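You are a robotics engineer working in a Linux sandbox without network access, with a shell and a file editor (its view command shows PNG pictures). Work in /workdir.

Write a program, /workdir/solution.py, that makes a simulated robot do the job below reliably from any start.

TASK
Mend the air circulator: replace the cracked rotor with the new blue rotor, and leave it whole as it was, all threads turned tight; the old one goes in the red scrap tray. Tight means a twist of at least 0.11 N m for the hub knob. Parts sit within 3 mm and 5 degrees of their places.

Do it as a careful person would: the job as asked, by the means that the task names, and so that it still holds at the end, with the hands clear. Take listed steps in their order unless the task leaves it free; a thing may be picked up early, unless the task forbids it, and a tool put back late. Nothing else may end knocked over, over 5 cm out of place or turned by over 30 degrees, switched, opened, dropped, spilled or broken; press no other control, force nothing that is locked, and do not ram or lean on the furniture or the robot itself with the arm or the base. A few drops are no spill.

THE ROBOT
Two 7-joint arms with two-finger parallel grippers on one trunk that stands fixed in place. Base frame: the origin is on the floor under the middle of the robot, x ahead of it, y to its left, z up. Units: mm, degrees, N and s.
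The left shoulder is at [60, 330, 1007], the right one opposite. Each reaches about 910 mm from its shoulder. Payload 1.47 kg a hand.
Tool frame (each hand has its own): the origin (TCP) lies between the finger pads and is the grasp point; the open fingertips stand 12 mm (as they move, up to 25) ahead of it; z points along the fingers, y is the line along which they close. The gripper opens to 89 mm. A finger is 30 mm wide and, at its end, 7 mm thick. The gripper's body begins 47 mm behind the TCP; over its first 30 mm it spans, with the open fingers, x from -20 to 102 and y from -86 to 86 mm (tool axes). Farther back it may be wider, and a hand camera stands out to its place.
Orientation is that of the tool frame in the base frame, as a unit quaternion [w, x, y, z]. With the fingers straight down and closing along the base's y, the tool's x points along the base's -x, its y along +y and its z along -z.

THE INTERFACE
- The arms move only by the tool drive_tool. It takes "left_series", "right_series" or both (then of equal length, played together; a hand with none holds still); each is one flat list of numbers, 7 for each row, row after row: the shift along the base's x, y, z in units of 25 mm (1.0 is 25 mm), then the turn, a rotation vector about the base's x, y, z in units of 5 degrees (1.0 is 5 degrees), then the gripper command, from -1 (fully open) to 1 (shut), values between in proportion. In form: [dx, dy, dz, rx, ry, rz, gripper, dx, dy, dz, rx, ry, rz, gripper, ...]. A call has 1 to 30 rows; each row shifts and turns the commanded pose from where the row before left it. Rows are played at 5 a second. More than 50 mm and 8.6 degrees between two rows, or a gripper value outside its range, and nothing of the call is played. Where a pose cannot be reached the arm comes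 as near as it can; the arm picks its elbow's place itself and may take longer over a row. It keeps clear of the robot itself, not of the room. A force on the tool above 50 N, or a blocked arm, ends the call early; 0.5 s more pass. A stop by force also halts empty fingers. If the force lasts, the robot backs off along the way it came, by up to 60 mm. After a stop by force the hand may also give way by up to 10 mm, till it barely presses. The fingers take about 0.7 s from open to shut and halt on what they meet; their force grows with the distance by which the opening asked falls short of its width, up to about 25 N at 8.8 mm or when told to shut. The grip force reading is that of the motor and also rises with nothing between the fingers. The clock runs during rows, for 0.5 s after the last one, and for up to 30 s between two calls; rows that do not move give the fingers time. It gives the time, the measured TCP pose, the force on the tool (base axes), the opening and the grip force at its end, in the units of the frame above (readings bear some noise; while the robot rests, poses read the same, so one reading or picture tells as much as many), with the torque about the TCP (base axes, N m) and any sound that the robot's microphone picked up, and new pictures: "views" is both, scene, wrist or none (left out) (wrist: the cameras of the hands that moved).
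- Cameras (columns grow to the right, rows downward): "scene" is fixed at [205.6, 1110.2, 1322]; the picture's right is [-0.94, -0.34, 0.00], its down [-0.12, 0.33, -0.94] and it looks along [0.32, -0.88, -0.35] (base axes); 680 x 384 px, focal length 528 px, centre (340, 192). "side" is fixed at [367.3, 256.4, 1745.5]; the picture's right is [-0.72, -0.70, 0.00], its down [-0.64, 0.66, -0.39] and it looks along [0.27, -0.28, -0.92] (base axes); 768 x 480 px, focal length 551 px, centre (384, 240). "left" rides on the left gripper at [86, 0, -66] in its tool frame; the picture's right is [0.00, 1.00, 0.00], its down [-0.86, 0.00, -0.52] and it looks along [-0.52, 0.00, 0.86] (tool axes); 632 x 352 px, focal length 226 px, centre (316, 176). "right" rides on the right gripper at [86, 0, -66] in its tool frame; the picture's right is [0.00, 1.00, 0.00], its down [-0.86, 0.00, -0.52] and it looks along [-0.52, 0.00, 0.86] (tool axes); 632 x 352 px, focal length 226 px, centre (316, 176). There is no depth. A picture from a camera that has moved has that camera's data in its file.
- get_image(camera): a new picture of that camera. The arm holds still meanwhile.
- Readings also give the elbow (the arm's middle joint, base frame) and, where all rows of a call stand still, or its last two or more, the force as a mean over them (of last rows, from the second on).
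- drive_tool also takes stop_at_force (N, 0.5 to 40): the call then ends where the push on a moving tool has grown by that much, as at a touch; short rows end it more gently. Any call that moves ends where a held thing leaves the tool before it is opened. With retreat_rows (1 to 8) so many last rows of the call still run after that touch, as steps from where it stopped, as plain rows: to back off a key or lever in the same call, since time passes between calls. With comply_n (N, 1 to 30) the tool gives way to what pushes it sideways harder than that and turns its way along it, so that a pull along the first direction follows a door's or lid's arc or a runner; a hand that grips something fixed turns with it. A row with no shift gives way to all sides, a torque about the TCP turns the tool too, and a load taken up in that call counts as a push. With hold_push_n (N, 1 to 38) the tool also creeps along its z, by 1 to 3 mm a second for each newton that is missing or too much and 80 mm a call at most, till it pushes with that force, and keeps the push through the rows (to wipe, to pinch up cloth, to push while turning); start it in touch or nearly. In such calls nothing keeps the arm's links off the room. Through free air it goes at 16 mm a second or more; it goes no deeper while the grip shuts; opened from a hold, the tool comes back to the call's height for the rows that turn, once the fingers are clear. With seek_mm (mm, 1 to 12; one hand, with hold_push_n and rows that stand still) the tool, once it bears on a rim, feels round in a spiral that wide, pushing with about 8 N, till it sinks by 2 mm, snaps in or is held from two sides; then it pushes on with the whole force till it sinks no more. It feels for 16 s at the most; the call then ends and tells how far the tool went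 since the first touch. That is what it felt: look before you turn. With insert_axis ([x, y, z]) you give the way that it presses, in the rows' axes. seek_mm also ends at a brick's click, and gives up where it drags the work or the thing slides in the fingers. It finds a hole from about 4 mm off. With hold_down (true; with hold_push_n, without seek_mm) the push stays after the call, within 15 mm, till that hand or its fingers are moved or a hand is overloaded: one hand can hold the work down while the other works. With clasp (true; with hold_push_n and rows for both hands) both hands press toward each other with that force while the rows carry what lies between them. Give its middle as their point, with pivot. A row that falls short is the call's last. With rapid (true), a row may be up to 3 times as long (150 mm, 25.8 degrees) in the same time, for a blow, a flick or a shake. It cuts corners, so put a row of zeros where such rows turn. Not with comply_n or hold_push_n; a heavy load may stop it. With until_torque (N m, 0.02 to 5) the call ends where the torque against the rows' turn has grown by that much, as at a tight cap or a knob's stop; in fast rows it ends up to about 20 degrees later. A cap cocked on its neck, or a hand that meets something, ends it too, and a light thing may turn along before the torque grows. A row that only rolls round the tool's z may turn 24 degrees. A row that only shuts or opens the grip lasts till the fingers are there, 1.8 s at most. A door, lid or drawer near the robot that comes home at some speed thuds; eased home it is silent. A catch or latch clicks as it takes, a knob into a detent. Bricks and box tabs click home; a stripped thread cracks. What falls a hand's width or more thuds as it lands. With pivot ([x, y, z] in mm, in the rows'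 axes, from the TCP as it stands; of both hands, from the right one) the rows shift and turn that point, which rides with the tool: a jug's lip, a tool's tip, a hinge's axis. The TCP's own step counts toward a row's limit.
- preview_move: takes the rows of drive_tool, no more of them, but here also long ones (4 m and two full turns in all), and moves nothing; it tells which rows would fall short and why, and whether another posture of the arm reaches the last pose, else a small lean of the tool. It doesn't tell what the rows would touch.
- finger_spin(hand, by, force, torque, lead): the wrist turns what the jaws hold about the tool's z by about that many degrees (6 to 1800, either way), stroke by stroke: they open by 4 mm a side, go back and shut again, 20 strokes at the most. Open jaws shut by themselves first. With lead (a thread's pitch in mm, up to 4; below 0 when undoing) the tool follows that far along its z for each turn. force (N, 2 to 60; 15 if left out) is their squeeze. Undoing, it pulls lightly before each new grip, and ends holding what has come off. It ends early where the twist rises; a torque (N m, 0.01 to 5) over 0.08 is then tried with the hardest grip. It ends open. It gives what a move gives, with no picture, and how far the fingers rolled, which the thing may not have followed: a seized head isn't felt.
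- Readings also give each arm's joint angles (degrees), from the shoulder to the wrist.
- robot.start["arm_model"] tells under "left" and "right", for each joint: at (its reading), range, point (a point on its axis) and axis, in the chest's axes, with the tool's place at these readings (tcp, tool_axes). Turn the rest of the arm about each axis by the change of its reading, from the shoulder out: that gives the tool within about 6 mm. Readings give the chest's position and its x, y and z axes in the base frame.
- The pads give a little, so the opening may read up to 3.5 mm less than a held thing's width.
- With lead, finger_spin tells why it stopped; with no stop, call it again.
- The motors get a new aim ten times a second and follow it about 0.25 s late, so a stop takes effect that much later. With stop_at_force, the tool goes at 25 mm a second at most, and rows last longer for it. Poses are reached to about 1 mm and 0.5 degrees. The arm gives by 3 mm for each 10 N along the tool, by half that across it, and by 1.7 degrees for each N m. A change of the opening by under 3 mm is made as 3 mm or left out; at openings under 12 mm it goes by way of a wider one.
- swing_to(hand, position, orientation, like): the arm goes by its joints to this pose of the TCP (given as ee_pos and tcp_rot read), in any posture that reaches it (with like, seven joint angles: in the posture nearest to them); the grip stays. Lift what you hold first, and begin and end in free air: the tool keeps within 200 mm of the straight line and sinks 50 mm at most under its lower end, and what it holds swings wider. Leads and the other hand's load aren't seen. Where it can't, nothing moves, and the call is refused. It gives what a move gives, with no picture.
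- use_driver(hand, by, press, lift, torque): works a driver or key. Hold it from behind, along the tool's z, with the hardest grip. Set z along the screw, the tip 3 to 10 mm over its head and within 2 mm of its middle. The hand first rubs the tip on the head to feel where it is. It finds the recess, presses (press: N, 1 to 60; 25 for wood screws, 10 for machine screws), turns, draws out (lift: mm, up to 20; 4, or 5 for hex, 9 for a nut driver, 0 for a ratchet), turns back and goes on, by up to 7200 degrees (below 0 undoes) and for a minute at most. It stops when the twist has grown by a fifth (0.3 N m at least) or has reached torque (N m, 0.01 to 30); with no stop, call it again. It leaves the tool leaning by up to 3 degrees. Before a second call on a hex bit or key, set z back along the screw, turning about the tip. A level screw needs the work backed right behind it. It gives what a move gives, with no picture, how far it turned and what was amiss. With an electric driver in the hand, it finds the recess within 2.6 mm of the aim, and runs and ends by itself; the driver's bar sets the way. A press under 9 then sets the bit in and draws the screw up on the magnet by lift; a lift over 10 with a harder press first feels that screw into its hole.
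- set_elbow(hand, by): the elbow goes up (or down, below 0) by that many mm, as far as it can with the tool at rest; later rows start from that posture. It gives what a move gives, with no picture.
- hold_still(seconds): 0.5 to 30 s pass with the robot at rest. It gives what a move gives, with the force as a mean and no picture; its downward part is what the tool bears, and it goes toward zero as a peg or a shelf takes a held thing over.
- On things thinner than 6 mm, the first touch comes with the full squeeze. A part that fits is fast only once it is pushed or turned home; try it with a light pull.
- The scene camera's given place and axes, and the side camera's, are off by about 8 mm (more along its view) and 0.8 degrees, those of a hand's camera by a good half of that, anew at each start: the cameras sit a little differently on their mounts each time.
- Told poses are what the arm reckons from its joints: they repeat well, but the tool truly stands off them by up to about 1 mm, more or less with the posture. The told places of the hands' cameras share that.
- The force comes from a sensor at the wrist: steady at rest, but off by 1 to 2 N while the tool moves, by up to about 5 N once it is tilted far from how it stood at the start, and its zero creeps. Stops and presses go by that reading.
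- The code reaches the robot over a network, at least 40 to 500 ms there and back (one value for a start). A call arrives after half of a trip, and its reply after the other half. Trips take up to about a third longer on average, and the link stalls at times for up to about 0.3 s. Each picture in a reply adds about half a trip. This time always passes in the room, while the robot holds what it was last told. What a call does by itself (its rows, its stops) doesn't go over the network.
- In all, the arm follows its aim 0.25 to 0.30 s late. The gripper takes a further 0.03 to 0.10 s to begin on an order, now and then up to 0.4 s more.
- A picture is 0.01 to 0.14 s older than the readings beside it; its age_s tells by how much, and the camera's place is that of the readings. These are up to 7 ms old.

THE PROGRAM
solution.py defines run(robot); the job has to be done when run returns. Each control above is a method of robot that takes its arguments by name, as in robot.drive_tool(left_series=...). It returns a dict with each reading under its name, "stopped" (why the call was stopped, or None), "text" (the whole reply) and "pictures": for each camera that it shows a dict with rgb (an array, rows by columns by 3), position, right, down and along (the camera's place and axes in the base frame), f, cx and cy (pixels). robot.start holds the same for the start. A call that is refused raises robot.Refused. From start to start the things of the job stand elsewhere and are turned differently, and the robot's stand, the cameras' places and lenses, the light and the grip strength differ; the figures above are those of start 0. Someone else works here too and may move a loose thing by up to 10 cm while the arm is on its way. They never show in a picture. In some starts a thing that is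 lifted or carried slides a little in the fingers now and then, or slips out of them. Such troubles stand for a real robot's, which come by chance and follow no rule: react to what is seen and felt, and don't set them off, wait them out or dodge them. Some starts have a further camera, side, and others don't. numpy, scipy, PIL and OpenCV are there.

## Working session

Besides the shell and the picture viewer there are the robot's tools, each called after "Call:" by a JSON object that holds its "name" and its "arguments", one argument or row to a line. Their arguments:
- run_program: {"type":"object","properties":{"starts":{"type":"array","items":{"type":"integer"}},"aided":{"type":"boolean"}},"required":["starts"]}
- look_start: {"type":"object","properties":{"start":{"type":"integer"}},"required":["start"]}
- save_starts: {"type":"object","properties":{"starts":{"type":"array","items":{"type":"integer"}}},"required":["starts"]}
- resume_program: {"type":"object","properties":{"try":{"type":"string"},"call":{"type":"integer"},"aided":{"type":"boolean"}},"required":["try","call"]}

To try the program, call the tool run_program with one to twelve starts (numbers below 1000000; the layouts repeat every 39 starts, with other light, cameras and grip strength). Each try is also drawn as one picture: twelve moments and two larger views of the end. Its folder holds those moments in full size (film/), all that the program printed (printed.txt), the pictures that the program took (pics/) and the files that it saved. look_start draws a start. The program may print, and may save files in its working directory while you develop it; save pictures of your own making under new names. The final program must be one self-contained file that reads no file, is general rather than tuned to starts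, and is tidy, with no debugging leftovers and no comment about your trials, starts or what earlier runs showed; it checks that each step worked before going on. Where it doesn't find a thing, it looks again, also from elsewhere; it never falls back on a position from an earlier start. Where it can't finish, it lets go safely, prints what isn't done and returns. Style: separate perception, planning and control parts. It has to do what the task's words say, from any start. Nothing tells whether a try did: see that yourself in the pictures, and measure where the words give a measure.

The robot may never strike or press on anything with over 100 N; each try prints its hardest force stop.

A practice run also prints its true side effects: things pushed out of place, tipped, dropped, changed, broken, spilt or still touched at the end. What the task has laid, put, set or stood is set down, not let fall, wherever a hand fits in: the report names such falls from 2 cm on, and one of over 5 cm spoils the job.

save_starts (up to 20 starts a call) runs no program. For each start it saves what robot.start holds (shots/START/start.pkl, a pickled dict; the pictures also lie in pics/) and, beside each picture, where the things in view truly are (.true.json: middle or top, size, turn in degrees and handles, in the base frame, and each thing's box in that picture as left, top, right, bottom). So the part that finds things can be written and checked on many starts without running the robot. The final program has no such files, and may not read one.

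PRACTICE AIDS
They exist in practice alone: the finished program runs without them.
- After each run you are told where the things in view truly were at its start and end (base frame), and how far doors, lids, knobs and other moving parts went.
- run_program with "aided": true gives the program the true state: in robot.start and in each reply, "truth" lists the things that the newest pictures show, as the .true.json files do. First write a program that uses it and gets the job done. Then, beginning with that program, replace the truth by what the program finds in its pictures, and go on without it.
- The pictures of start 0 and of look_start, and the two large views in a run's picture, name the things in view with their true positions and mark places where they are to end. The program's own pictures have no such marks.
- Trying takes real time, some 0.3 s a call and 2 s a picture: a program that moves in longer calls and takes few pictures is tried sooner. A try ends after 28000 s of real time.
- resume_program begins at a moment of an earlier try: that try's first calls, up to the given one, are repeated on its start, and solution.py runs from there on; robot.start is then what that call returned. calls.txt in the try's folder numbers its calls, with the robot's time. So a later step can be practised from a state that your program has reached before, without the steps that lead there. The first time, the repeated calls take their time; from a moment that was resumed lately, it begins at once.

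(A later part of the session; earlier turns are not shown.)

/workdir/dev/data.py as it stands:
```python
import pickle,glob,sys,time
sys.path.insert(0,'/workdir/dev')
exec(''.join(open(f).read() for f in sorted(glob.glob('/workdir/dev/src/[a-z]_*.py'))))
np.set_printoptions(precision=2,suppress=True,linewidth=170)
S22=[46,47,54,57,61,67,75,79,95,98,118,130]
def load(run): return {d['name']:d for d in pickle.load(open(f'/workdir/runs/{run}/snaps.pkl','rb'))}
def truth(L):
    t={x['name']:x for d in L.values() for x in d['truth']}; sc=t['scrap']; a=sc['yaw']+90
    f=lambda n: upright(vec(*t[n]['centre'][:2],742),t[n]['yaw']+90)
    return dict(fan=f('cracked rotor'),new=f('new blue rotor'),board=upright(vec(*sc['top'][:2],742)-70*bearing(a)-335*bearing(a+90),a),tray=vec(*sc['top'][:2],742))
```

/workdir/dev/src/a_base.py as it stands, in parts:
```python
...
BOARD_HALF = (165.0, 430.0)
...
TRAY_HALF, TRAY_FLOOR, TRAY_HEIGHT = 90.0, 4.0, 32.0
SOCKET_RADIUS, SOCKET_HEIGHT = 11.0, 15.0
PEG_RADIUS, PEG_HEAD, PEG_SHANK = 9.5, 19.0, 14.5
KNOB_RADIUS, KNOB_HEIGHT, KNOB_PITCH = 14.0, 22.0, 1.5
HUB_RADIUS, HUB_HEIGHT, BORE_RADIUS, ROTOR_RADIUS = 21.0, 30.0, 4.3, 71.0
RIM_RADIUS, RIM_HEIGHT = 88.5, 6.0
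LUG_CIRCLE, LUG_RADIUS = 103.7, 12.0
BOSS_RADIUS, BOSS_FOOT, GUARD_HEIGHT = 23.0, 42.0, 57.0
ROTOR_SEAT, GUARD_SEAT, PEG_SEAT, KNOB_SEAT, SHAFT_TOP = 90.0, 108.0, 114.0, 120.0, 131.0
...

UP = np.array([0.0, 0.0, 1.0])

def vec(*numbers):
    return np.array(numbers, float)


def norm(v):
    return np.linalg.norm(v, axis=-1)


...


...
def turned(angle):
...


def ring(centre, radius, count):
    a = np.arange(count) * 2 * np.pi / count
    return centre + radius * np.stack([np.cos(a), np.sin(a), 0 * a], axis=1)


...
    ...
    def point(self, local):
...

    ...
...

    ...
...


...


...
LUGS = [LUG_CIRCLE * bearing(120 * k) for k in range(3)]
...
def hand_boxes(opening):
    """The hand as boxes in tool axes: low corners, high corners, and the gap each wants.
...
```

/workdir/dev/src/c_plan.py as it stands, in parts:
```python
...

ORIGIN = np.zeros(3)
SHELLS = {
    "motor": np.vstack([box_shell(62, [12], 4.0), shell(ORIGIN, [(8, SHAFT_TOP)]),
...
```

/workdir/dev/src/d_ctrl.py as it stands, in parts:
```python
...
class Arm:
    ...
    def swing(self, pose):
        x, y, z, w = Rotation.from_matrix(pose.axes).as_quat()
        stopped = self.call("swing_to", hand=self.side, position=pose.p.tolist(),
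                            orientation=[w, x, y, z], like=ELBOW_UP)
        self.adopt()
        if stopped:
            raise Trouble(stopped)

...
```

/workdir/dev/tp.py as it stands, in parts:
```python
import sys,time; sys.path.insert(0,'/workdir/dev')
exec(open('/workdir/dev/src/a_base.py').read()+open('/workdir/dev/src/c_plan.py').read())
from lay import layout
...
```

```bash
cd /workdir/dev/src; cat > b_see.py <<'E'


# ======================================================================================
# Perception: pictures and colours
# ======================================================================================

BOARD_TINT = vec(0.19, 0.16)   # log(G / R) and log(B / G) of the board in white light


def ramp(value, zero, one):
    return np.clip((value - zero) / (one - zero), 0, 1)


# How much a pixel is of each colour, from log(G / R), log(B / G) and the log of its
# brightness against the board.
COLOURS = {
    "board": lambda a, b, v: ramp(b, -0.12, 0.04) * ramp(a, 0.55, 0.4) * ramp(a, -0.3, -0.1),
    "teal": lambda a, b, v: ramp(a, 0.15, 0.42) * ramp(b, 0.13, 0.03),
    "blue": lambda a, b, v: np.maximum(ramp(a, 0.28, 0.48) * ramp(b, 0.04, 0.12) * ramp(v, -0.1, 0.2),
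                                       ramp(v, 0.5, 0.8) * ramp(b, 0.0, 0.05)),
    "tan": lambda a, b, v: ramp(b, -0.12, -0.3) * ramp(a, -0.3, -0.2),
    "wood": lambda a, b, v: ramp(b, -0.1, -0.3) * ramp(a, -0.7, -0.55),
    "red": lambda a, b, v: ramp(a, -0.35, -0.6) * ramp(b, -0.35, -0.25),
    "white": lambda a, b, v: ramp(v, 0.25, 0.65) * ramp(abs(b + 0.05), 0.25, 0.15)
    * ramp(abs(a), 0.3, 0.18),
    "black": lambda a, b, v: ramp(v + a + b, 0.05, -0.35) * ramp(b, -0.4, -0.25),
}


class Camera:
    """What is known about a hand camera: how it sits on its mount, and its colour cast."""

    def __init__(self):
        self.mount = np.zeros(6)
        self.cast = np.zeros(2)


class View:
    """A picture of a hand camera."""

    def __init__(self, picture, camera, tool, opening):
        self.camera, self.tool = camera, tool
        self.rgb = cv2.GaussianBlur(picture["rgb"].astype(np.float32), (0, 0), 0.6)
        self.logs = np.log(self.rgb + 2)
        axes = np.array([picture[name] for name in ("right", "down", "along")]).T
        self.told = Frame(np.array(picture["position"], float),
                          Rotation.from_matrix(axes).as_matrix())
        self.focal, self.centre = picture["f"], vec(picture["cx"], picture["cy"]) - 0.5
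        self.maps = {}
        self.clear = np.ones(self.rgb.shape[:2], np.float32)
        self.clear[:3] = self.clear[-20:] = self.clear[:, :3] = self.clear[:, -3:] = 0
        for corners in box_corners(*hand_boxes(opening)[:2])[:10]:
            hull = cv2.convexHull(self.project(tool.point(corners)).astype(np.float32))
            hull = np.clip(hull, -2000, 2000).astype(np.int32)
            cv2.fillConvexPoly(self.clear, hull, 0)
            cv2.polylines(self.clear, [hull], True, 0, 5)

    def eye(self, mount=None):
        mount = self.camera.mount if mount is None else mount
        return self.told.carry(Frame(mount[:3], rotation(mount[3:])))

    def project(self, points, mount=None):
        local = self.eye(mount).local(points)
        return self.centre + self.focal * local[..., :2] / np.maximum(local[..., 2:], 1.0)

    def hit(self, pixel, height):
        """The point at this height that is seen at this pixel."""
        eye = self.eye()
        ray = eye.axes @ np.append((pixel - self.centre) / self.focal, 1)
        return eye.p + ray * (height - eye.p[2]) / ray[2]

    def tints(self):
        return np.diff(self.logs, axis=2) - self.camera.cast.astype(np.float32)

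    def colour(self, name):
        if "logs" not in self.maps:
            tints, green = self.tints(), self.logs[..., 1]
            board = green[(norm(tints - BOARD_TINT) < 0.13) & (self.clear > 0)]
            usual = np.log(78.0)
            level = np.clip(np.median(board), usual - 0.5, usual + 0.5) if board.size > 3000 else usual
            self.maps["logs"] = tints[..., 0], tints[..., 1], green - level
        if name not in self.maps:
            self.maps[name] = COLOURS[name](*self.maps["logs"]).astype(np.float32)
        return self.maps[name]

    def balance(self, board):
        """Take the camera's colour cast from how the board looks in this picture."""
        grid = np.mgrid[-150:151:15, -420:421:15, 0:1].reshape(3, -1).T
        pixels = self.project(board.point(grid))[None]
        tints = sample(np.diff(self.logs, axis=2), pixels)[sample(self.clear, pixels) > 0.99]
        bluer = tints[tints.sum(axis=1) > np.percentile(tints.sum(axis=1), 25)]
        self.camera.cast = np.median(bluer, axis=0) - BOARD_TINT
        self.maps.clear()


def sample(image, pixels):
    """The image at a 2-D array of pixels; 0 outside of it."""
    pixels = np.clip(pixels, -9, 9999).astype(np.float32)
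    return cv2.remap(image, pixels[..., 0], pixels[..., 1], cv2.INTER_LINEAR)


# ======================================================================================
# Perception: the outlines of things
# ======================================================================================

# A convex piece of a thing. Its outline is an edge with `inside` on its inner side and,
# if given, `outside` on its outer side.
Piece = namedtuple("Piece", "points inside outside", defaults=(None,))
Edges = namedtuple("Edges", "view points normals pixels tried")


def round_piece(centre, profile, inside, outside=None):
    rings = [ring(centre + z * UP, r, 96 if r > 40 else 40) for r, z in profile]
    return Piece(np.vstack(rings), inside, outside)


def placed(pieces, frame):
    return [piece._replace(points=frame.point(piece.points)) for piece in pieces]


BLADE = np.array([(22, -8, 14), (40, -24, 14), (55, -30, 14), (65, -22, 14), (70, -8, 14), (70, 8, 14),
                  (65, 22, 14), (55, 30, 14), (40, 24, 14), (22, 8, 14)], float)


def rotor_pieces(colour):
    return ([Piece(BLADE @ turned(90 * k).T, colour) for k in range(4)]
            + [round_piece(ORIGIN, [(HUB_RADIUS, 0), (HUB_RADIUS, HUB_HEIGHT - 1)], colour),
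               round_piece(ORIGIN, [(HUB_RADIUS - 1, HUB_HEIGHT)], colour, colour),
               round_piece(ORIGIN, [(BORE_RADIUS, HUB_HEIGHT)], None, colour)])


PIECES = {
    "board": [Piece(np.array([(x * BOARD_HALF[0], y * BOARD_HALF[1], 0)
                              for x in (-1, 1) for y in (-1, 1)]), "board", "wood")],
    "tray": [Piece(box_corners(vec(-TRAY_HALF, -TRAY_HALF, 0)[None],
                               vec(TRAY_HALF, TRAY_HALF, TRAY_HEIGHT)[None])[0], "red")],
    "socket": [round_piece(ORIGIN, [(SOCKET_RADIUS, 0), (SOCKET_RADIUS, SOCKET_HEIGHT)], "wood")],
    "guard": [round_piece(ORIGIN, [(BOSS_RADIUS, 44), (BOSS_RADIUS, 56)], "teal"),
              round_piece(ORIGIN, [(RIM_RADIUS, 0), (RIM_RADIUS, RIM_HEIGHT)], "teal")]
    + [round_piece(lug, [(LUG_RADIUS, 0), (LUG_RADIUS, RIM_HEIGHT)], "teal") for lug in LUGS],
    "motor": [round_piece(ORIGIN, [(RIM_RADIUS, 102), (RIM_RADIUS, GUARD_SEAT)], "white")]
    + [round_piece(lug, [(LUG_RADIUS, 96), (LUG_RADIUS, GUARD_SEAT)], "white") for lug in LUGS],
    "peg": [round_piece(ORIGIN, [(8.8, 0), (8.8, PEG_HEAD)], "black")],
    "knob": [round_piece(ORIGIN, [(13.6, 0), (13.6, KNOB_HEIGHT - 1)], "teal")],
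    "new rotor": rotor_pieces("blue"),
    "old rotor": rotor_pieces("tan"),
}


def outline(view, piece, frame):
    """Points along a piece's outline: on the thing, in the picture, and the outward normals."""
    pixels = view.project(frame.point(piece.points))
    order = cv2.convexHull(np.clip(pixels, -1e4, 1e4).astype(np.float32), returnPoints=False)[:, 0]
    order = np.append(order, order[0])
    sides = np.diff(pixels[order], axis=0)
    way = np.append(0, np.cumsum(norm(sides)))
    along = np.linspace(0, way[-1], int(np.clip(way[-1] / 2.5, 16, 200)), endpoint=False)
    side = np.clip(np.searchsorted(way, along, "right") - 1, 0, len(sides) - 1)
    points = np.stack([np.interp(along, way, piece.points[order, k]) for k in range(3)], axis=1)
    normals = sides[side] @ [[0, -1], [1, 0]] / (norm(sides[side])[:, None] + 1e-9)
    pixels = view.project(frame.point(points))
    seen = sample(view.clear, pixels[None])[0] > 0.99
    return points[seen], pixels[seen], normals[seen]


def edge_likeness(view, piece, inner, outer):
    """How well the colours at the inner and outer pixels suit this piece's edge."""
    if piece.inside is None:
        darker = sample(view.logs[..., 1], outer) - sample(view.logs[..., 1], inner)
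        return sample(view.colour(piece.outside), outer) * ramp(darker, 0.15, 0.5)
    inside = view.colour(piece.inside)
    outside = (sample(view.colour(piece.outside), outer) if piece.outside
               else 1 - sample(inside, outer))
    return sample(inside, inner) * outside * sample(view.clear, outer)


def best_shift(view, pieces, frame, reach):
    """The shift in the picture, up to `reach` pixels, at which the outlines suit it best."""
    steps = np.arange(-reach, reach + 0.1, 1.0 if reach < 8 else 1.5)
    shifts = np.stack(np.meshgrid(steps, steps), axis=-1).reshape(-1, 1, 2)
    score = -0.001 * norm(shifts[:, 0])
    for piece in pieces:
        _, pixels, normals = outline(view, piece, frame)
        if len(pixels) and piece.inside != piece.outside:
            inner, outer = pixels - 1.5 * normals, pixels + 1.5 * normals
            likeness = edge_likeness(view, piece, inner + shifts, outer + shifts)
            score = score + likeness.sum(axis=1) / np.sqrt(len(pixels))
    return score.max(), shifts[score.argmax(), 0]


def find_edges(view, pieces, frame, span, shift=0.0):
    """Where the picture shows the outlines, within `span` pixels of where they should be."""
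    steps = np.arange(-span - 2, span + 2.01, 0.25)
    found, tried = [(np.zeros((0, 3)), np.zeros((0, 2)), np.zeros((0, 2)))], 0
    for piece in pieces:
        points, pixels, normals = outline(view, piece, frame)
        if not len(points):
            continue
        across = (pixels + shift)[:, None] + steps[:, None] * normals[:, None]
        colours = sample(view.rgb, across)
        slope = norm(colours[:, 11:-5] - colours[:, 5:-11])
        likeness = edge_likeness(view, piece, across[:, 1:-15], across[:, 15:-1])
        peak = (slope[:, 1:-1] >= slope[:, :-2]) & (slope[:, 1:-1] > slope[:, 2:])
        strength = peak * slope[:, 1:-1] * likeness[:, 1:-1] * (likeness[:, 1:-1] > 0.2)
        rows, best = np.arange(len(points)), strength.argmax(axis=1) + 1
        before, at, after = (slope[rows, best + k] for k in (-1, 0, 1))
        offset = steps[best + 8] + 0.125 * (before - after) / np.minimum(before - 2 * at + after, -1e-6)
        good = strength.max(axis=1) > 5
        found.append((points[good], normals[good], (pixels + shift + offset[:, None] * normals)[good]))
        tried += len(points)
    return Edges(view, *(np.vstack(part) for part in zip(*found)), tried)


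def misfit(edges, frame, mount=None):
    """How many pixels each edge lies off the outline of a thing at `frame`."""
    off = edges.pixels - edges.view.project(frame.point(edges.points), mount)
    return (off * edges.normals).sum(axis=1)


def tamed(misses, scale):
    """Misfits as residuals in which stray edges count little."""
    return np.sign(misses) * scale * np.sqrt(np.log1p((misses / scale) ** 2)) / 0.6


# ======================================================================================
# Perception: fitting and finding things
# ======================================================================================

# `share` is the part of the visible outline that the picture bears out, `count` the
# number of such edge points.
Fit = namedtuple("Fit", "frame share count")
RESTING = vec(20, 20, 0.6, 0.02, 0.02, 10)
NARROWING = ((3.5, 1.5), (2.0, 0.7), (1.5, 0.4))


def fit(view, pieces, guess, reach=4.0, spread=RESTING):
    """Fit a thing's outlines to a picture. It may be `reach` mm from the guess; `spread`
    tells how freely it shifts along and turns about each axis."""
    distance = norm(guess.point(pieces[0].points.mean(axis=0)) - view.eye().p)
    _, shift = best_shift(view, pieces, guess, min(reach * view.focal / distance, 24))
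    change = np.zeros(6)
    for span, scale in NARROWING:
        edges = find_edges(view, pieces, guess.nudged(change), span, shift)
        change = least_squares(lambda c: np.append(tamed(misfit(edges, guess.nudged(c)), scale),
                                                   c / spread), change, max_nfev=15).x
        shift = 0.0
    frame = guess.nudged(change)
    count = int((abs(misfit(edges, frame)) < 0.8).sum())
    return Fit(frame, count / max(edges.tried, 1), count)


def fit_turning(view, pieces, guess, yaws, reach):
    """Fit a thing whose turn is one of `yaws` from the guess."""
    distance = norm(guess.point(pieces[0].points.mean(axis=0)) - view.eye().p)
    pixels = min(reach * view.focal / distance, 10)
    guesses = [guess.carry(upright(ORIGIN, yaw)) for yaw in yaws]
    return fit(view, pieces, max(guesses, key=lambda g: best_shift(view, pieces, g, pixels)[0]), reach)


def plan_map(view, image, frame, half, step):
    """The image laid on the plane of `frame`, and the points of that plane."""
    grid = np.mgrid[-half[0]:half[0] + 1:step, -half[1]:half[1] + 1:step, 0:1]
    points = frame.point(np.moveaxis(grid[..., 0], 0, -1))
    pixels = view.project(points)
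    return sample(image * view.clear, pixels), sample(view.clear, pixels), points


# For a rough search: colour, height, the radii between which it shows, and those of a
# ring that is free of it.
BLOBS = {
    "guard": ("teal", 52, (0, 19), (29, 37)),
    "motor": ("white", 106, (82, 89), (94, 101)),
    "knob": ("teal", 14, (0, 11), (21, 27)),
    "new rotor": ("blue", 14, (0, 66), (78, 88)),
    "old rotor": ("tan", 14, (0, 66), (78, 88)),
    "peg": ("black", 9, (0, 8), (20, 26)),
    "socket": ("wood", 10, (0, 9), (17, 22)),
    "tray": ("red", 16, (0, 80), (135, 150)),
}


def blobs(view, kind, area, half, count=3):
    """The likeliest places of a thing that stands on the plane of `area`."""
    colour, height, inner, outer = BLOBS[kind]
    step = 2 if outer[1] < 110 else 4
    area = area._replace(p=area.p + height * UP)
    image, _, points = plan_map(view, view.colour(colour), area, np.add(half, outer[1]), step)
    radius = norm(np.moveaxis(np.mgrid[-outer[1]:outer[1] + 1:step, -outer[1]:outer[1] + 1:step], 0, -1))
    plus, minus = (((low <= radius) & (radius <= high)).astype(np.float32) for low, high in (inner, outer))
    score = cv2.filter2D(image, -1, plus / plus.sum() - minus / minus.sum())
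    score[(abs(area.local(points)[..., :2]) > half).any(axis=-1)] = 0
    peaks = np.argwhere((score == ndimage.maximum_filter(score, 21)) & (score > 0.2))
    peaks = sorted(map(tuple, peaks), key=lambda peak: -score[peak])[:count]
    return [points[peak] - height * UP for peak in peaks]


def find_board(views):
    """The job board, as the large blue oblong on the table; None if there is none."""
    step, best = 8, (0.0, None)
    grid = abs(np.moveaxis(np.mgrid[-200:201:step, -464:465:step], 0, -1)) - BOARD_HALF
    beyond = grid.max(axis=-1)
    plus, minus = ((low < beyond) & (beyond < high) for low, high in ((-45, -6), (6, 30)))
    for height, yaw in itertools.product(range(660, 841, 12), range(-12, 13, 3)):
        area = upright(vec(560, 0, height), yaw)
        maps = [plan_map(view, view.logs[..., 2] - view.logs[..., 0], area, (520, 760), step)
                for view in views]
        blue, seen = (sum(m[k] for m in maps) for k in (0, 1))
        means = []
        for band in (plus, minus):
            band = band.astype(np.float32) / band.sum()
            means.append(cv2.filter2D(blue, -1, band, borderType=cv2.BORDER_CONSTANT)
                         / np.maximum(cv2.filter2D(seen, -1, band, borderType=cv2.BORDER_CONSTANT),
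                                      0.6 * len(views)))
        score = means[0] - means[1]
        peak = np.unravel_index(score.argmax(), score.shape)
        if score[peak] > max(best[0], 0.3):
            best = score[peak], upright(maps[0][2][peak], yaw)
    return best[1]


def calibrate(camera, sightings, things):
    """Adjust a camera's mount and the frames of resting things to several pictures.
    `things` are (pieces, frame) pairs, `sightings` (view, index of a thing) pairs.
    Gives the frames and, for each sighting, the share of its outline that fits."""
    views = list({id(view): view for view, _ in sightings}.values())
    spread = np.concatenate([[5, 5, 5, 0.6, 0.6, 0.6, 15], np.tile([20, 20, 10], len(things)),
                             np.full(3 * len(views), 0.25)])
    state = np.append(camera.mount, np.zeros(len(spread) - 6))

    def frame_in(state, view, index):
        x, y, yaw = state[7 + 3 * index:][:3]
        sway = 0 if view is None else state[7 + 3 * (len(things) + views.index(view)):][:3]
        return things[index][1].nudged(np.append(vec(x, y, state[6]) + sway, yaw * UP))

    def misses(state):
        return [misfit(e, frame_in(state, *s), state[:6]) for e, s in zip(edges, sightings)]

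    for reach, (span, scale) in zip((13, 4, 0, 0), NARROWING[:1] + NARROWING):
        edges = []
        for view, index in sightings:
            pieces, frame = things[index][0], frame_in(state, view, index)
            edges.append(find_edges(view, pieces, frame, span, best_shift(view, pieces, frame, reach)[1]))
        state = least_squares(lambda s: np.append(tamed(np.concatenate(misses(s)), scale), s / spread),
                              state, x_scale=spread, max_nfev=12).x
        camera.mount = state[:6]
    shares = [(abs(miss) < 0.8).sum() / max(e.tried, 1) for miss, e in zip(misses(state), edges)]
    return [frame_in(state, None, index) for index in range(len(things))], shares
E
python - <<'E'
s=open('c_plan.py').read().replace('ORIGIN = np.zeros(3)\n',''); open('c_plan.py','w').write(s)
s=open('a_base.py').read().replace('UP = np.array([0.0, 0.0, 1.0])','ORIGIN, UP = np.zeros(3), np.array([0.0, 0.0, 1.0])'); open('a_base.py','w').write(s)
E
cd ..; cat >> data.py <<'E'
def views(L):
    cams={'left':Camera(),'right':Camera()}
    return cams,{n:View(d,cams[d['side']],Frame(*d['tool']),d['width']) for n,d in L.items()}
def fan_pieces(): return placed(PIECES['guard'],upright(GUARD_SEAT*UP))+[p for g in LUGS for p in placed(PIECES['peg'],upright(g+PEG_SEAT*UP))]
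def draw(v,items,S=4,half=(120,80),c=None,tag=''):
    c=v.project(items[0][1].point(items[0][0][0].points.mean(0))) if c is None else c
    x0=int(np.clip(c[0]-half[0],0,632-2*half[0])); y0=int(np.clip(c[1]-half[1],0,352-2*half[1]))
    im=cv2.resize(v.rgb[y0:y0+2*half[1],x0:x0+2*half[0],::-1].astype(np.uint8),None,fx=S,fy=S,interpolation=cv2.INTER_CUBIC)
    px=lambda q:(int((q[0]-x0+.5)*S),int((q[1]-y0+.5)*S))
    for pieces,fr in items:
        for p in pieces:
            for q in outline(v,p,fr)[1]: cv2.circle(im,px(q),0,(0,0,255),2)
        for q in find_edges(v,pieces,fr,2).pixels: cv2.circle(im,px(q),0,(0,255,255),2)
    cv2.putText(im,tag,(5,22),0,.7,(0,255,255),2)
    return im
def sheet(ims,n,f='/workdir/dev/m1.png'):
    ims=list(ims)
    while len(ims)%n: ims.append(ims[0]*0)
    cv2.imwrite(f,np.vstack([np.hstack(ims[i:i+n]) for i in range(0,len(ims),n)]))
E
cat > t4.py <<'E'
from data import *
ims=[]; CAL={}
for s in S22:
    L=load(f'022_start{s}'); T=truth(L); cams,V=views(L); t0=time.time()
    b=find_board([V['s1'],V['s2']]); V['s1'].balance(b); V['l1'].balance(b)
    f=fit(V['s2'],PIECES['board'],b,15,vec(20,20,20,.02,.02,5)); b=f.frame
    print(s,'board',b.p-T['board'].p,round(b.yaw-T['board'].yaw,1),round(f.share,2),round(time.time()-t0,1),end=' ')
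    P=fan_pieces(); c=blobs(V['s1'],'guard',b._replace(p=b.p+GUARD_SEAT*UP),BOARD_HALF)
    f=max((fit_turning(V['s1'],P,upright(q-GUARD_SEAT*UP),range(-60,60,4),6) for q in c),key=lambda f:f.count); print('fan',len(c),f.frame.p-T['fan'].p,round(f.frame.yaw-T['fan'].yaw,1),round(f.share,2))
    names=[n for n in V if n[0] in 'fk']
    fr,sh=calibrate(cams['right'],[(V[n],0) for n in names],[(P,f.frame)])
    print('    ',cams['right'].mount,fr[0].p-T['fan'].p,round(fr[0].yaw-T['fan'].yaw,1),np.array(sh),round(time.time()-t0,1))
    CAL[s]=cams['right'].mount,tuple(fr[0]),cams['right'].cast,cams['left'].cast
    if s in(46,54): ims+=[draw(V[n],[(P,fr[0])]) for n in('f0','f1','k0')]
sheet(ims,2); pickle.dump(CAL,open('cal22.pkl','wb'))
E
python t4.py
```

```text
46 board [ 1.63 -3.82 -9.34] -0.9 0.71 2.8 fan 3 [ 4.76 -3.15 -8.65] -1.3 0.25
     [-1.52  3.13 -3.45 -0.37 -0.24 -0.49] [-1.53  0.71 -1.86] 0.0 [0.36 0.43 0.36 0.45 0.37 0.42 0.32 0.42] 5.5
47 board [ 7.69  7.93 -0.75] -0.4 0.75 2.5 fan 1 [6.77 4.3  0.22] -0.4 0.47
     [ 2.03  3.92  0.78 -0.31  0.3  -0.26] [-0.48  0.07  1.59] -0.0 [0.6  0.57 0.51 0.48 0.53 0.74 0.44 0.51] 3.9
54 board [ 0.03 -4.72 -6.78] -0.2 0.79 2.1 fan 3 [-2.42 -3.04 -6.11] 0.4 0.49
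     [-0.66 -1.68 -0.7  -0.17 -0.14 -0.16] [-1.86 -0.46 -1.29] 0.4 [0.61 0.53 0.49 0.56 0.52 0.46 0.41 0.44] 4.0
57 board [  8.33   2.21 -10.4 ] -0.1 0.72 2.0 fan 3 [ 7.13  0.21 -8.9 ] -0.1 0.48
     [ 2.42  3.16 -5.23 -0.54 -0.09 -0.19] [ 0.43 -0.66 -0.99] 0.5 [0.58 0.58 0.53 0.53 0.48 0.54 0.37 0.41] 3.9
61 board [ 0.9  -8.97  4.84] 0.2 0.66 2.3 fan 3 [-3.65 -5.44  4.84] 0.3 0.53
     [-0.16 -3.46  7.05 -0.44 -0.64 -0.08] [-1.47 -0.87  0.62] 0.2 [0.59 0.49 0.5  0.51 0.51 0.84 0.36 0.48] 4.5
67 board [ 3.8   1.29 -1.65] 0.2 0.77 2.4 fan 1 [ 3.07  3.95 -0.85] 0.4 0.25
     [ 0.18  1.88  8.72  0.23  0.47 -0.1 ] [ 0.    0.8  -0.87] 0.2 [0.42 0.39 0.39 0.4  0.42 0.54 0.48 0.27] 3.8
75 board [ 0.04 -0.59 -1.56] 0.1 0.67 2.5 fan 1 [ 0.21  0.01 -0.73] 0.6 0.24
     [-0.64  1.75 11.17  0.23  0.34  0.08] [ 0.12 -1.51 -2.02] 0.1 [0.38 0.48 0.42 0.43 0.45 0.4  0.34 0.41] 3.9
79 board [ 7.49 -8.75 -6.03] 0.2 0.74 2.1 fan 1 [ 5.55 -5.36 -5.08] 0.1 0.34
     [-5.15  4.84  3.62 -0.22  0.21 -0.14] [-1.59 -0.11 -1.94] 0.0 [0.36 0.49 0.43 0.44 0.4  0.47 0.35 0.33] 3.9
95 board [6.66 1.54 5.95] 0.2 0.81 2.6 fan 1 [4.15 0.83 6.25] 0.8 0.41
     [-0.39  1.27  9.06 -0.57  0.07  0.23] [-0.19  0.59 -0.62] 0.3 [0.38 0.43 0.43 0.49 0.4  0.69 0.47 0.28] 4.8
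98 board [ 6.73 -2.61  6.62] 0.1 0.76 2.2 fan 3 [ 5.2  -6.09  8.44] 0.0 0.41
     [-4.53  2.91  9.52 -0.35  0.14  0.16] [ 0.61 -1.54  1.13] -0.1 [0.5  0.48 0.49 0.5  0.53 0.53 0.46 0.38] 4.0
118 board [ 2.37 -4.88 -9.22] -0.1 0.77 2.4 fan 2 [-0.63 -3.61 -8.27] -0.0 0.31
     [-2.3  -2.48 -0.95 -0.29  0.38 -0.26] [-0.4  -1.48 -0.34] -0.0 [0.45 0.47 0.44 0.48 0.43 0.49 0.36 0.4 ] 4.0
130 board [-1.99 -7.92  1.09] -1.1 0.71 2.5 fan 1 [-2.07 -6.08  1.5 ] 0.1 0.21
     [-3.53 -6.12  9.65 -0.42 -0.15 -0.71] [ 0.72 -0.75 -1.65] 0.3 [0.35 0.34 0.3  0.37 0.36 0.47 0.24 0.39] 4.8
```

View /workdir/dev/m1.png

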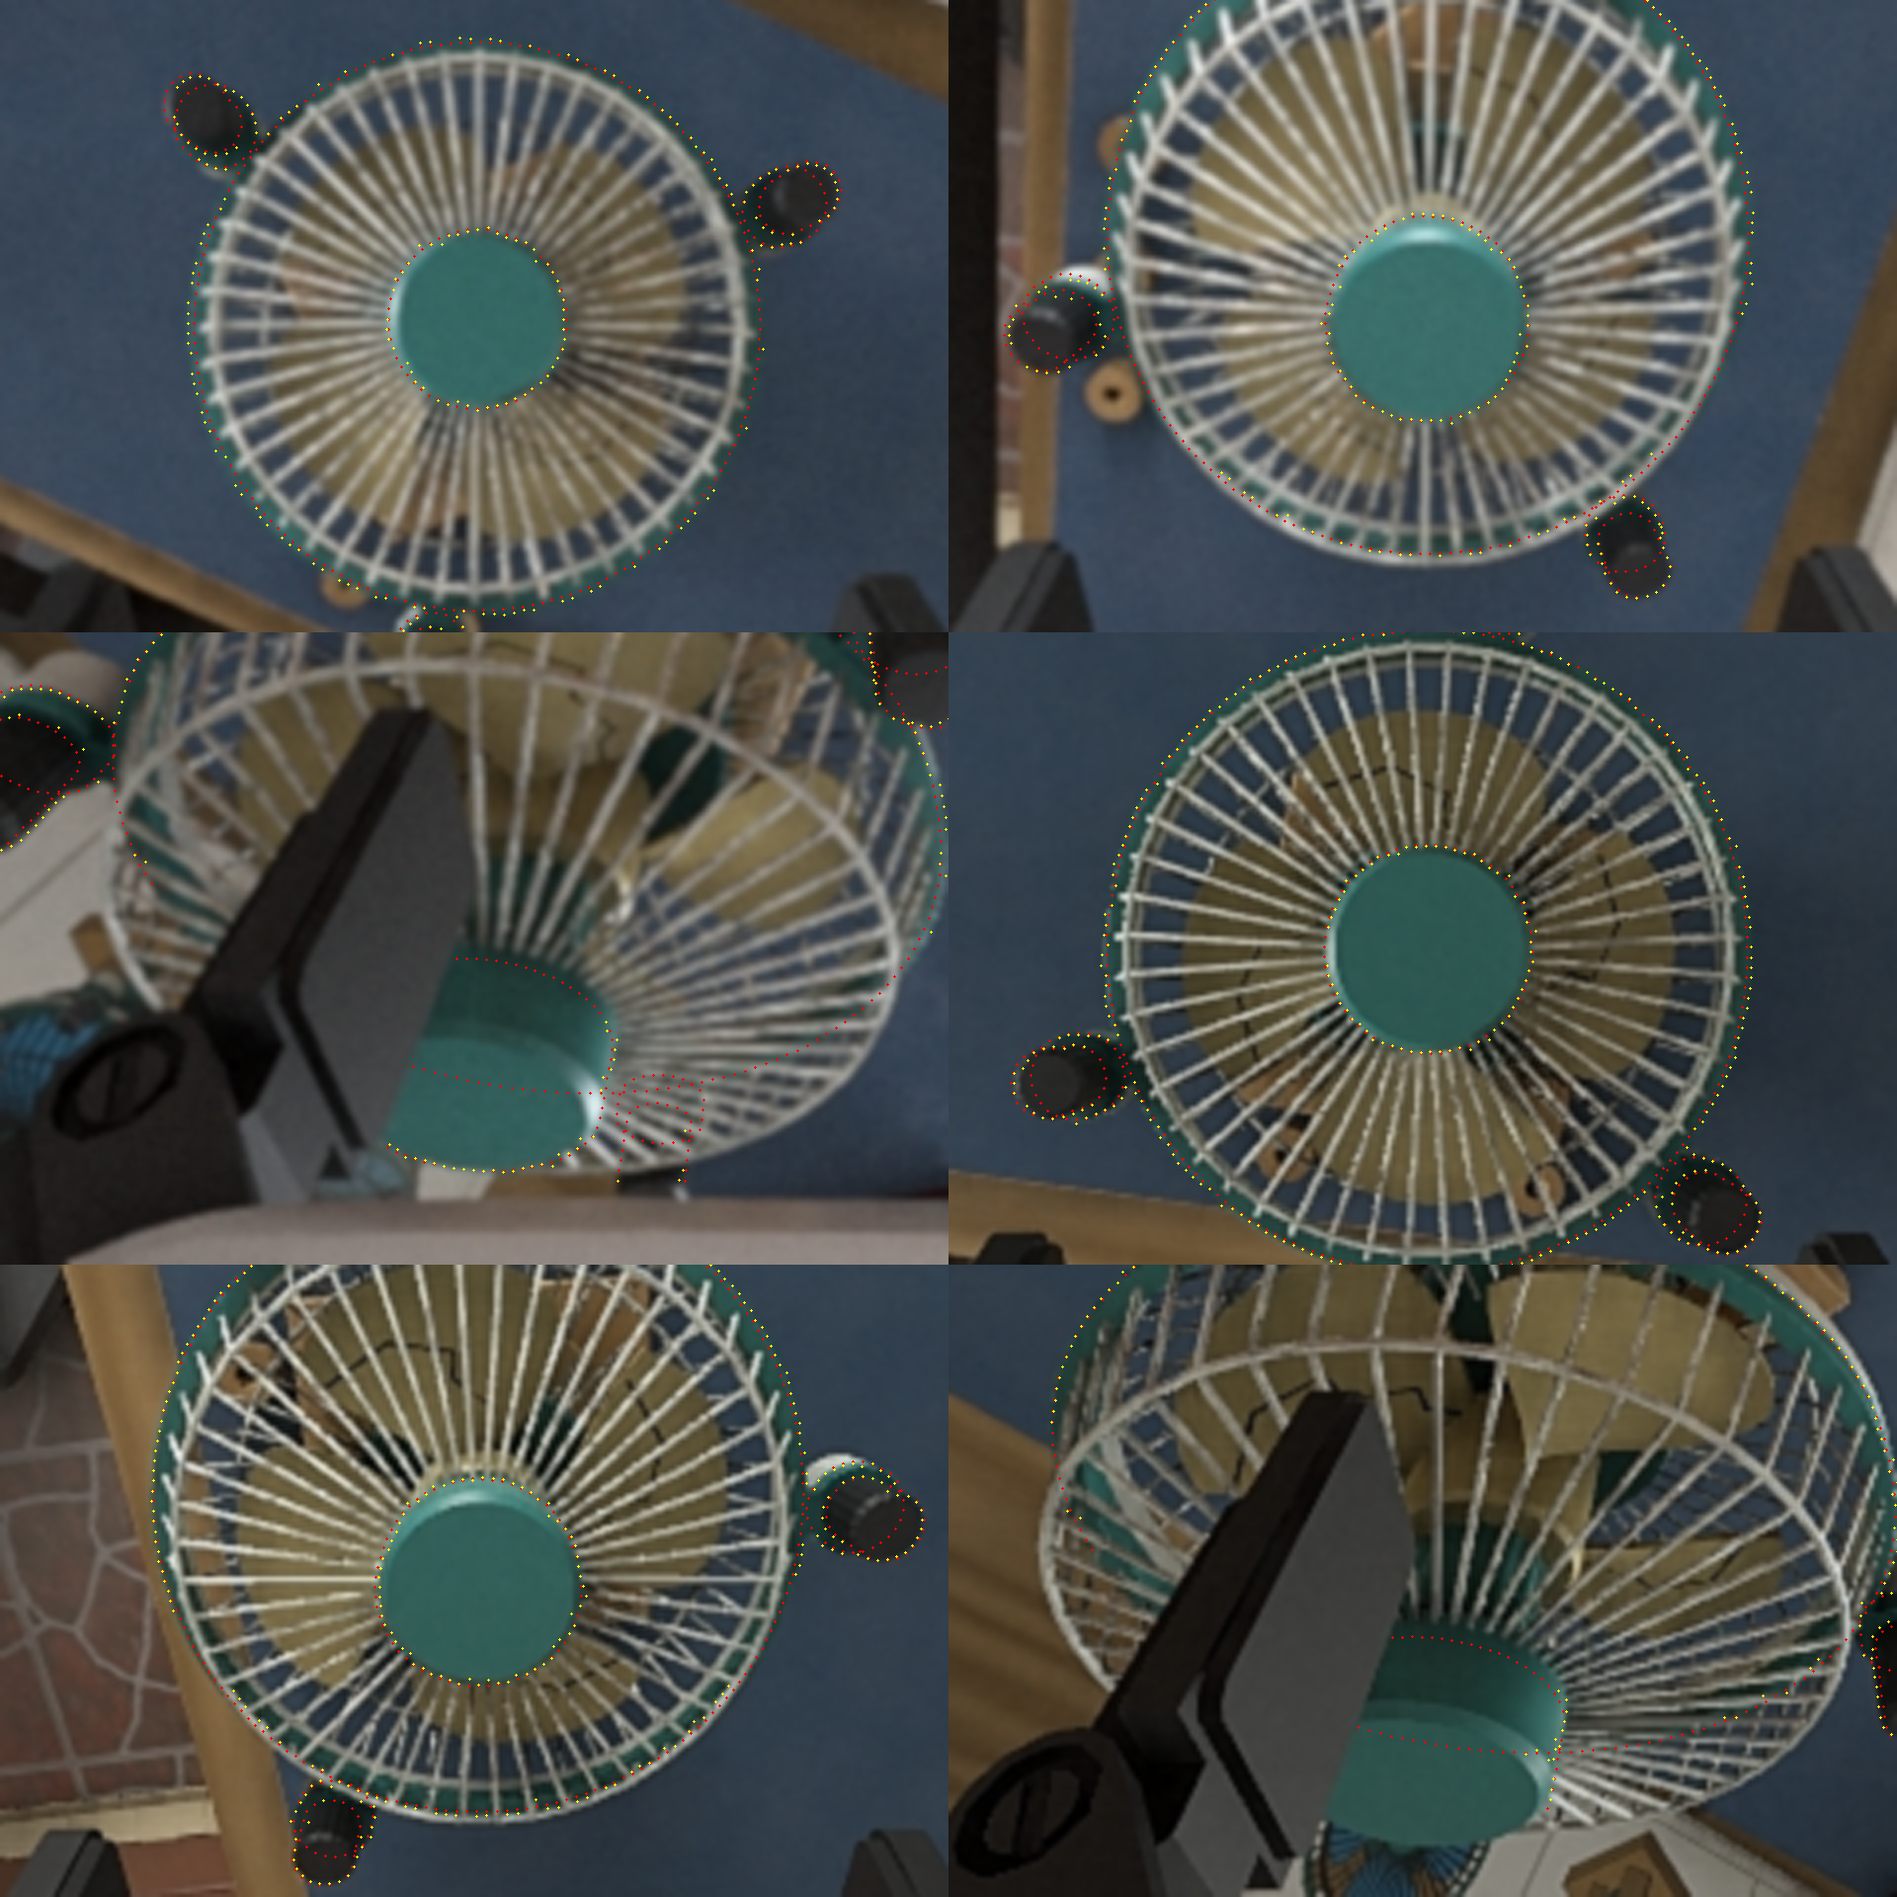

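```bash
cd /workdir; ls; ls dev dev/src; cat dev/build.sh; cat dev/src/a_base.py
```

```text
dev
pics
runs
shots
solution.py
start0
dev:
T.pkl
a.png
b.png
build.sh
cal0r.npy
cal22.pkl
collect.py
crop.py
data.py
exp1.py
geo.py
kin.py
lay.py
lib0.py
lib1.py
m1.png
m2.png
mont.py
ov.py
snapm.py
src
summ.py
summ2.py
t1.py
t2.py
t3.py
t4.py
tp.py

dev/src:
a_base.py
b_see.py
c_plan.py
d_ctrl.py
cd /workdir; cat dev/src/[a-z]_*.py "$@" > solution.py
"""Mend the air circulator: swap its cracked rotor for the new blue one.

The pegs are parked in the wooden sockets, guard and knob on the job board. The
cracked rotor goes to the scrap tray, and everything is put together again.
All places come from the pictures of the hand cameras.

Parts of this file: dimensions, geometry, perception, planning, control, the job.
Units are mm, degrees, N and s; places are in the robot's base frame.
"""
import itertools
from collections import namedtuple

import cv2
import numpy as np
from scipy import ndimage
from scipy.optimize import least_squares
from scipy.spatial.transform import Rotation

# ======================================================================================
# Dimensions of the parts. Heights on the circulator count from the top of the board.
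# ======================================================================================

BOARD_HALF = (165.0, 430.0)
BOARD_THICKNESS = 12.0
TRAY_HALF, TRAY_FLOOR, TRAY_HEIGHT = 90.0, 4.0, 32.0
SOCKET_RADIUS, SOCKET_HEIGHT = 11.0, 15.0
PEG_RADIUS, PEG_HEAD, PEG_SHANK = 9.5, 19.0, 14.5
KNOB_RADIUS, KNOB_HEIGHT, KNOB_PITCH = 14.0, 22.0, 1.5
HUB_RADIUS, HUB_HEIGHT, BORE_RADIUS, ROTOR_RADIUS = 21.0, 30.0, 4.3, 71.0
RIM_RADIUS, RIM_HEIGHT = 88.5, 6.0
LUG_CIRCLE, LUG_RADIUS = 103.7, 12.0
BOSS_RADIUS, BOSS_FOOT, GUARD_HEIGHT = 23.0, 42.0, 57.0
ROTOR_SEAT, GUARD_SEAT, PEG_SEAT, KNOB_SEAT, SHAFT_TOP = 90.0, 108.0, 114.0, 120.0, 131.0


class Trouble(Exception):
    """A step did not work out; it may be tried again."""


class Slipped(Trouble):
    """The held thing has left the fingers."""


# ======================================================================================
# Geometry
# ======================================================================================

ORIGIN, UP = np.zeros(3), np.array([0.0, 0.0, 1.0])


def vec(*numbers):
    return np.array(numbers, float)


def norm(v):
    return np.linalg.norm(v, axis=-1)


def bearing(angle):
    """The level unit vector at this angle from the base's x."""
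    return vec(np.cos(np.radians(angle)), np.sin(np.radians(angle)), 0.0)


def angle_of(v):
    return float(np.degrees(np.arctan2(v[1], v[0])))


def wrap(angle, about=0.0, period=360.0):
    return about + (angle - about + period / 2) % period - period / 2


def rotation(vector):
    return Rotation.from_rotvec(np.radians(vector)).as_matrix()


def rotation_vector(matrix):
    return np.degrees(Rotation.from_matrix(matrix).as_rotvec())


def turned(angle):
    return rotation(angle * UP)


def ring(centre, radius, count):
    a = np.arange(count) * 2 * np.pi / count
    return centre + radius * np.stack([np.cos(a), np.sin(a), 0 * a], axis=1)


class Frame(namedtuple("Frame", "p axes")):
    """A place with its axes. That of a part lies in the middle of its foot, z up."""

    @property
    def yaw(self):
        return angle_of(self.axes[:2, 0] + self.axes[:2, 1] @ [[0, -1], [1, 0]])

    @property
    def tilt(self):
        return float(np.degrees(np.arccos(np.clip(self.axes[2, 2], -1, 1))))

    def point(self, local):
        return self.p + np.asarray(local, float) @ self.axes.T

    def local(self, point):
        return (np.asarray(point, float) - self.p) @ self.axes

    def carry(self, local):
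        """The frame that stands at `local` in this one."""
        return Frame(self.point(local.p), self.axes @ local.axes)

    def relate(self, other):
        """Where `other` stands in this frame."""
        return Frame(self.local(other.p), self.axes.T @ other.axes)

    def nudged(self, change):
        """Shifted by change[:3] and turned by change[3:] about its own origin."""
        return Frame(self.p + change[:3], rotation(change[3:]) @ self.axes)


def upright(p, yaw=0.0):
    return Frame(np.asarray(p, float), turned(yaw))


class Pose(namedtuple("Pose", "p heading pitch")):
    """A tool pose with a level closing line. The camera stands out toward `heading`,
    and the fingers lean that way by `pitch`."""

    @classmethod
    def nearest(cls, frame):
        heading = angle_of(frame.axes[:, 1]) + 90
        z = frame.axes[:, 2]
        return cls(frame.p, heading, angle_of([-z[2], z @ bearing(heading)]))

    @property
    def axes(self):
        ahead, pitch = bearing(self.heading), np.radians(self.pitch)
        x = np.cos(pitch) * ahead + np.sin(pitch) * UP
        z = np.sin(pitch) * ahead - np.cos(pitch) * UP
        return np.stack([x, vec(ahead[1], -ahead[0], 0), z], axis=1)

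    @property
    def frame(self):
        return Frame(self.p, self.axes)

    def shifted(self, by):
        return self._replace(p=self.p + by)

    def raised(self, by):
        return self.shifted(by * UP)

    def at_height(self, z):
        return self.raised(z - self.p[2])

    def toward(self, other, share):
        return Pose(*(a + (b - a) * share for a, b in zip(self, other)))


LUGS = [LUG_CIRCLE * bearing(120 * k) for k in range(3)]
CAMERA_AT, CAMERA_LEAN = vec(86, 0, -66), 31.0
CORNERS = np.array(list(itertools.product((False, True), repeat=3)))


def fingertip(opening):
    """How far the fingertips stand ahead of the TCP."""
    return float(np.sqrt(55.0 ** 2 - (opening / 2 - 9.0) ** 2) - 30.0)


def hand_boxes(opening):
    """The hand as boxes in tool axes: low corners, high corners, and the gap each wants.
    The fingers and their links come first."""
    half, tip = opening / 2, fingertip(opening)
    boxes = []
    for wide, outer, back, front, gap in ((15, half + 7, tip - 8, tip, 1.2),
                                          (15, half + 14, tip - 42, tip - 8, 1.2),
                                          (13, half + 22, -47, tip - 42, 4),
                                          (13, half + 36, -47, tip - 51, 4),
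                                          (8, 53 + 0.84 * half, -80, tip - 62, 5)):
        boxes.append((-wide, half, back, wide, outer, front, gap))
        boxes.append((-wide, -outer, back, wide, -half, front, gap))
    boxes += [(-23, -52, -80, 31, 52, -47, 7), (-37, -52, -300, 37, 52, -80, 8),
              (-56, -19, -122, -30, 19, -77, 7), (37, -10, -130, 80, 10, -85, 8),
              (75, -22, -100, 103, 22, -62, 8), (75, -22, -100, 112, 22, -76, 8)]
    boxes = np.array(boxes, float)
    return boxes[:, :3], boxes[:, 3:6], boxes[:, 6]


def box_corners(low, high):
    return np.where(CORNERS, high[:, None], low[:, None])
```

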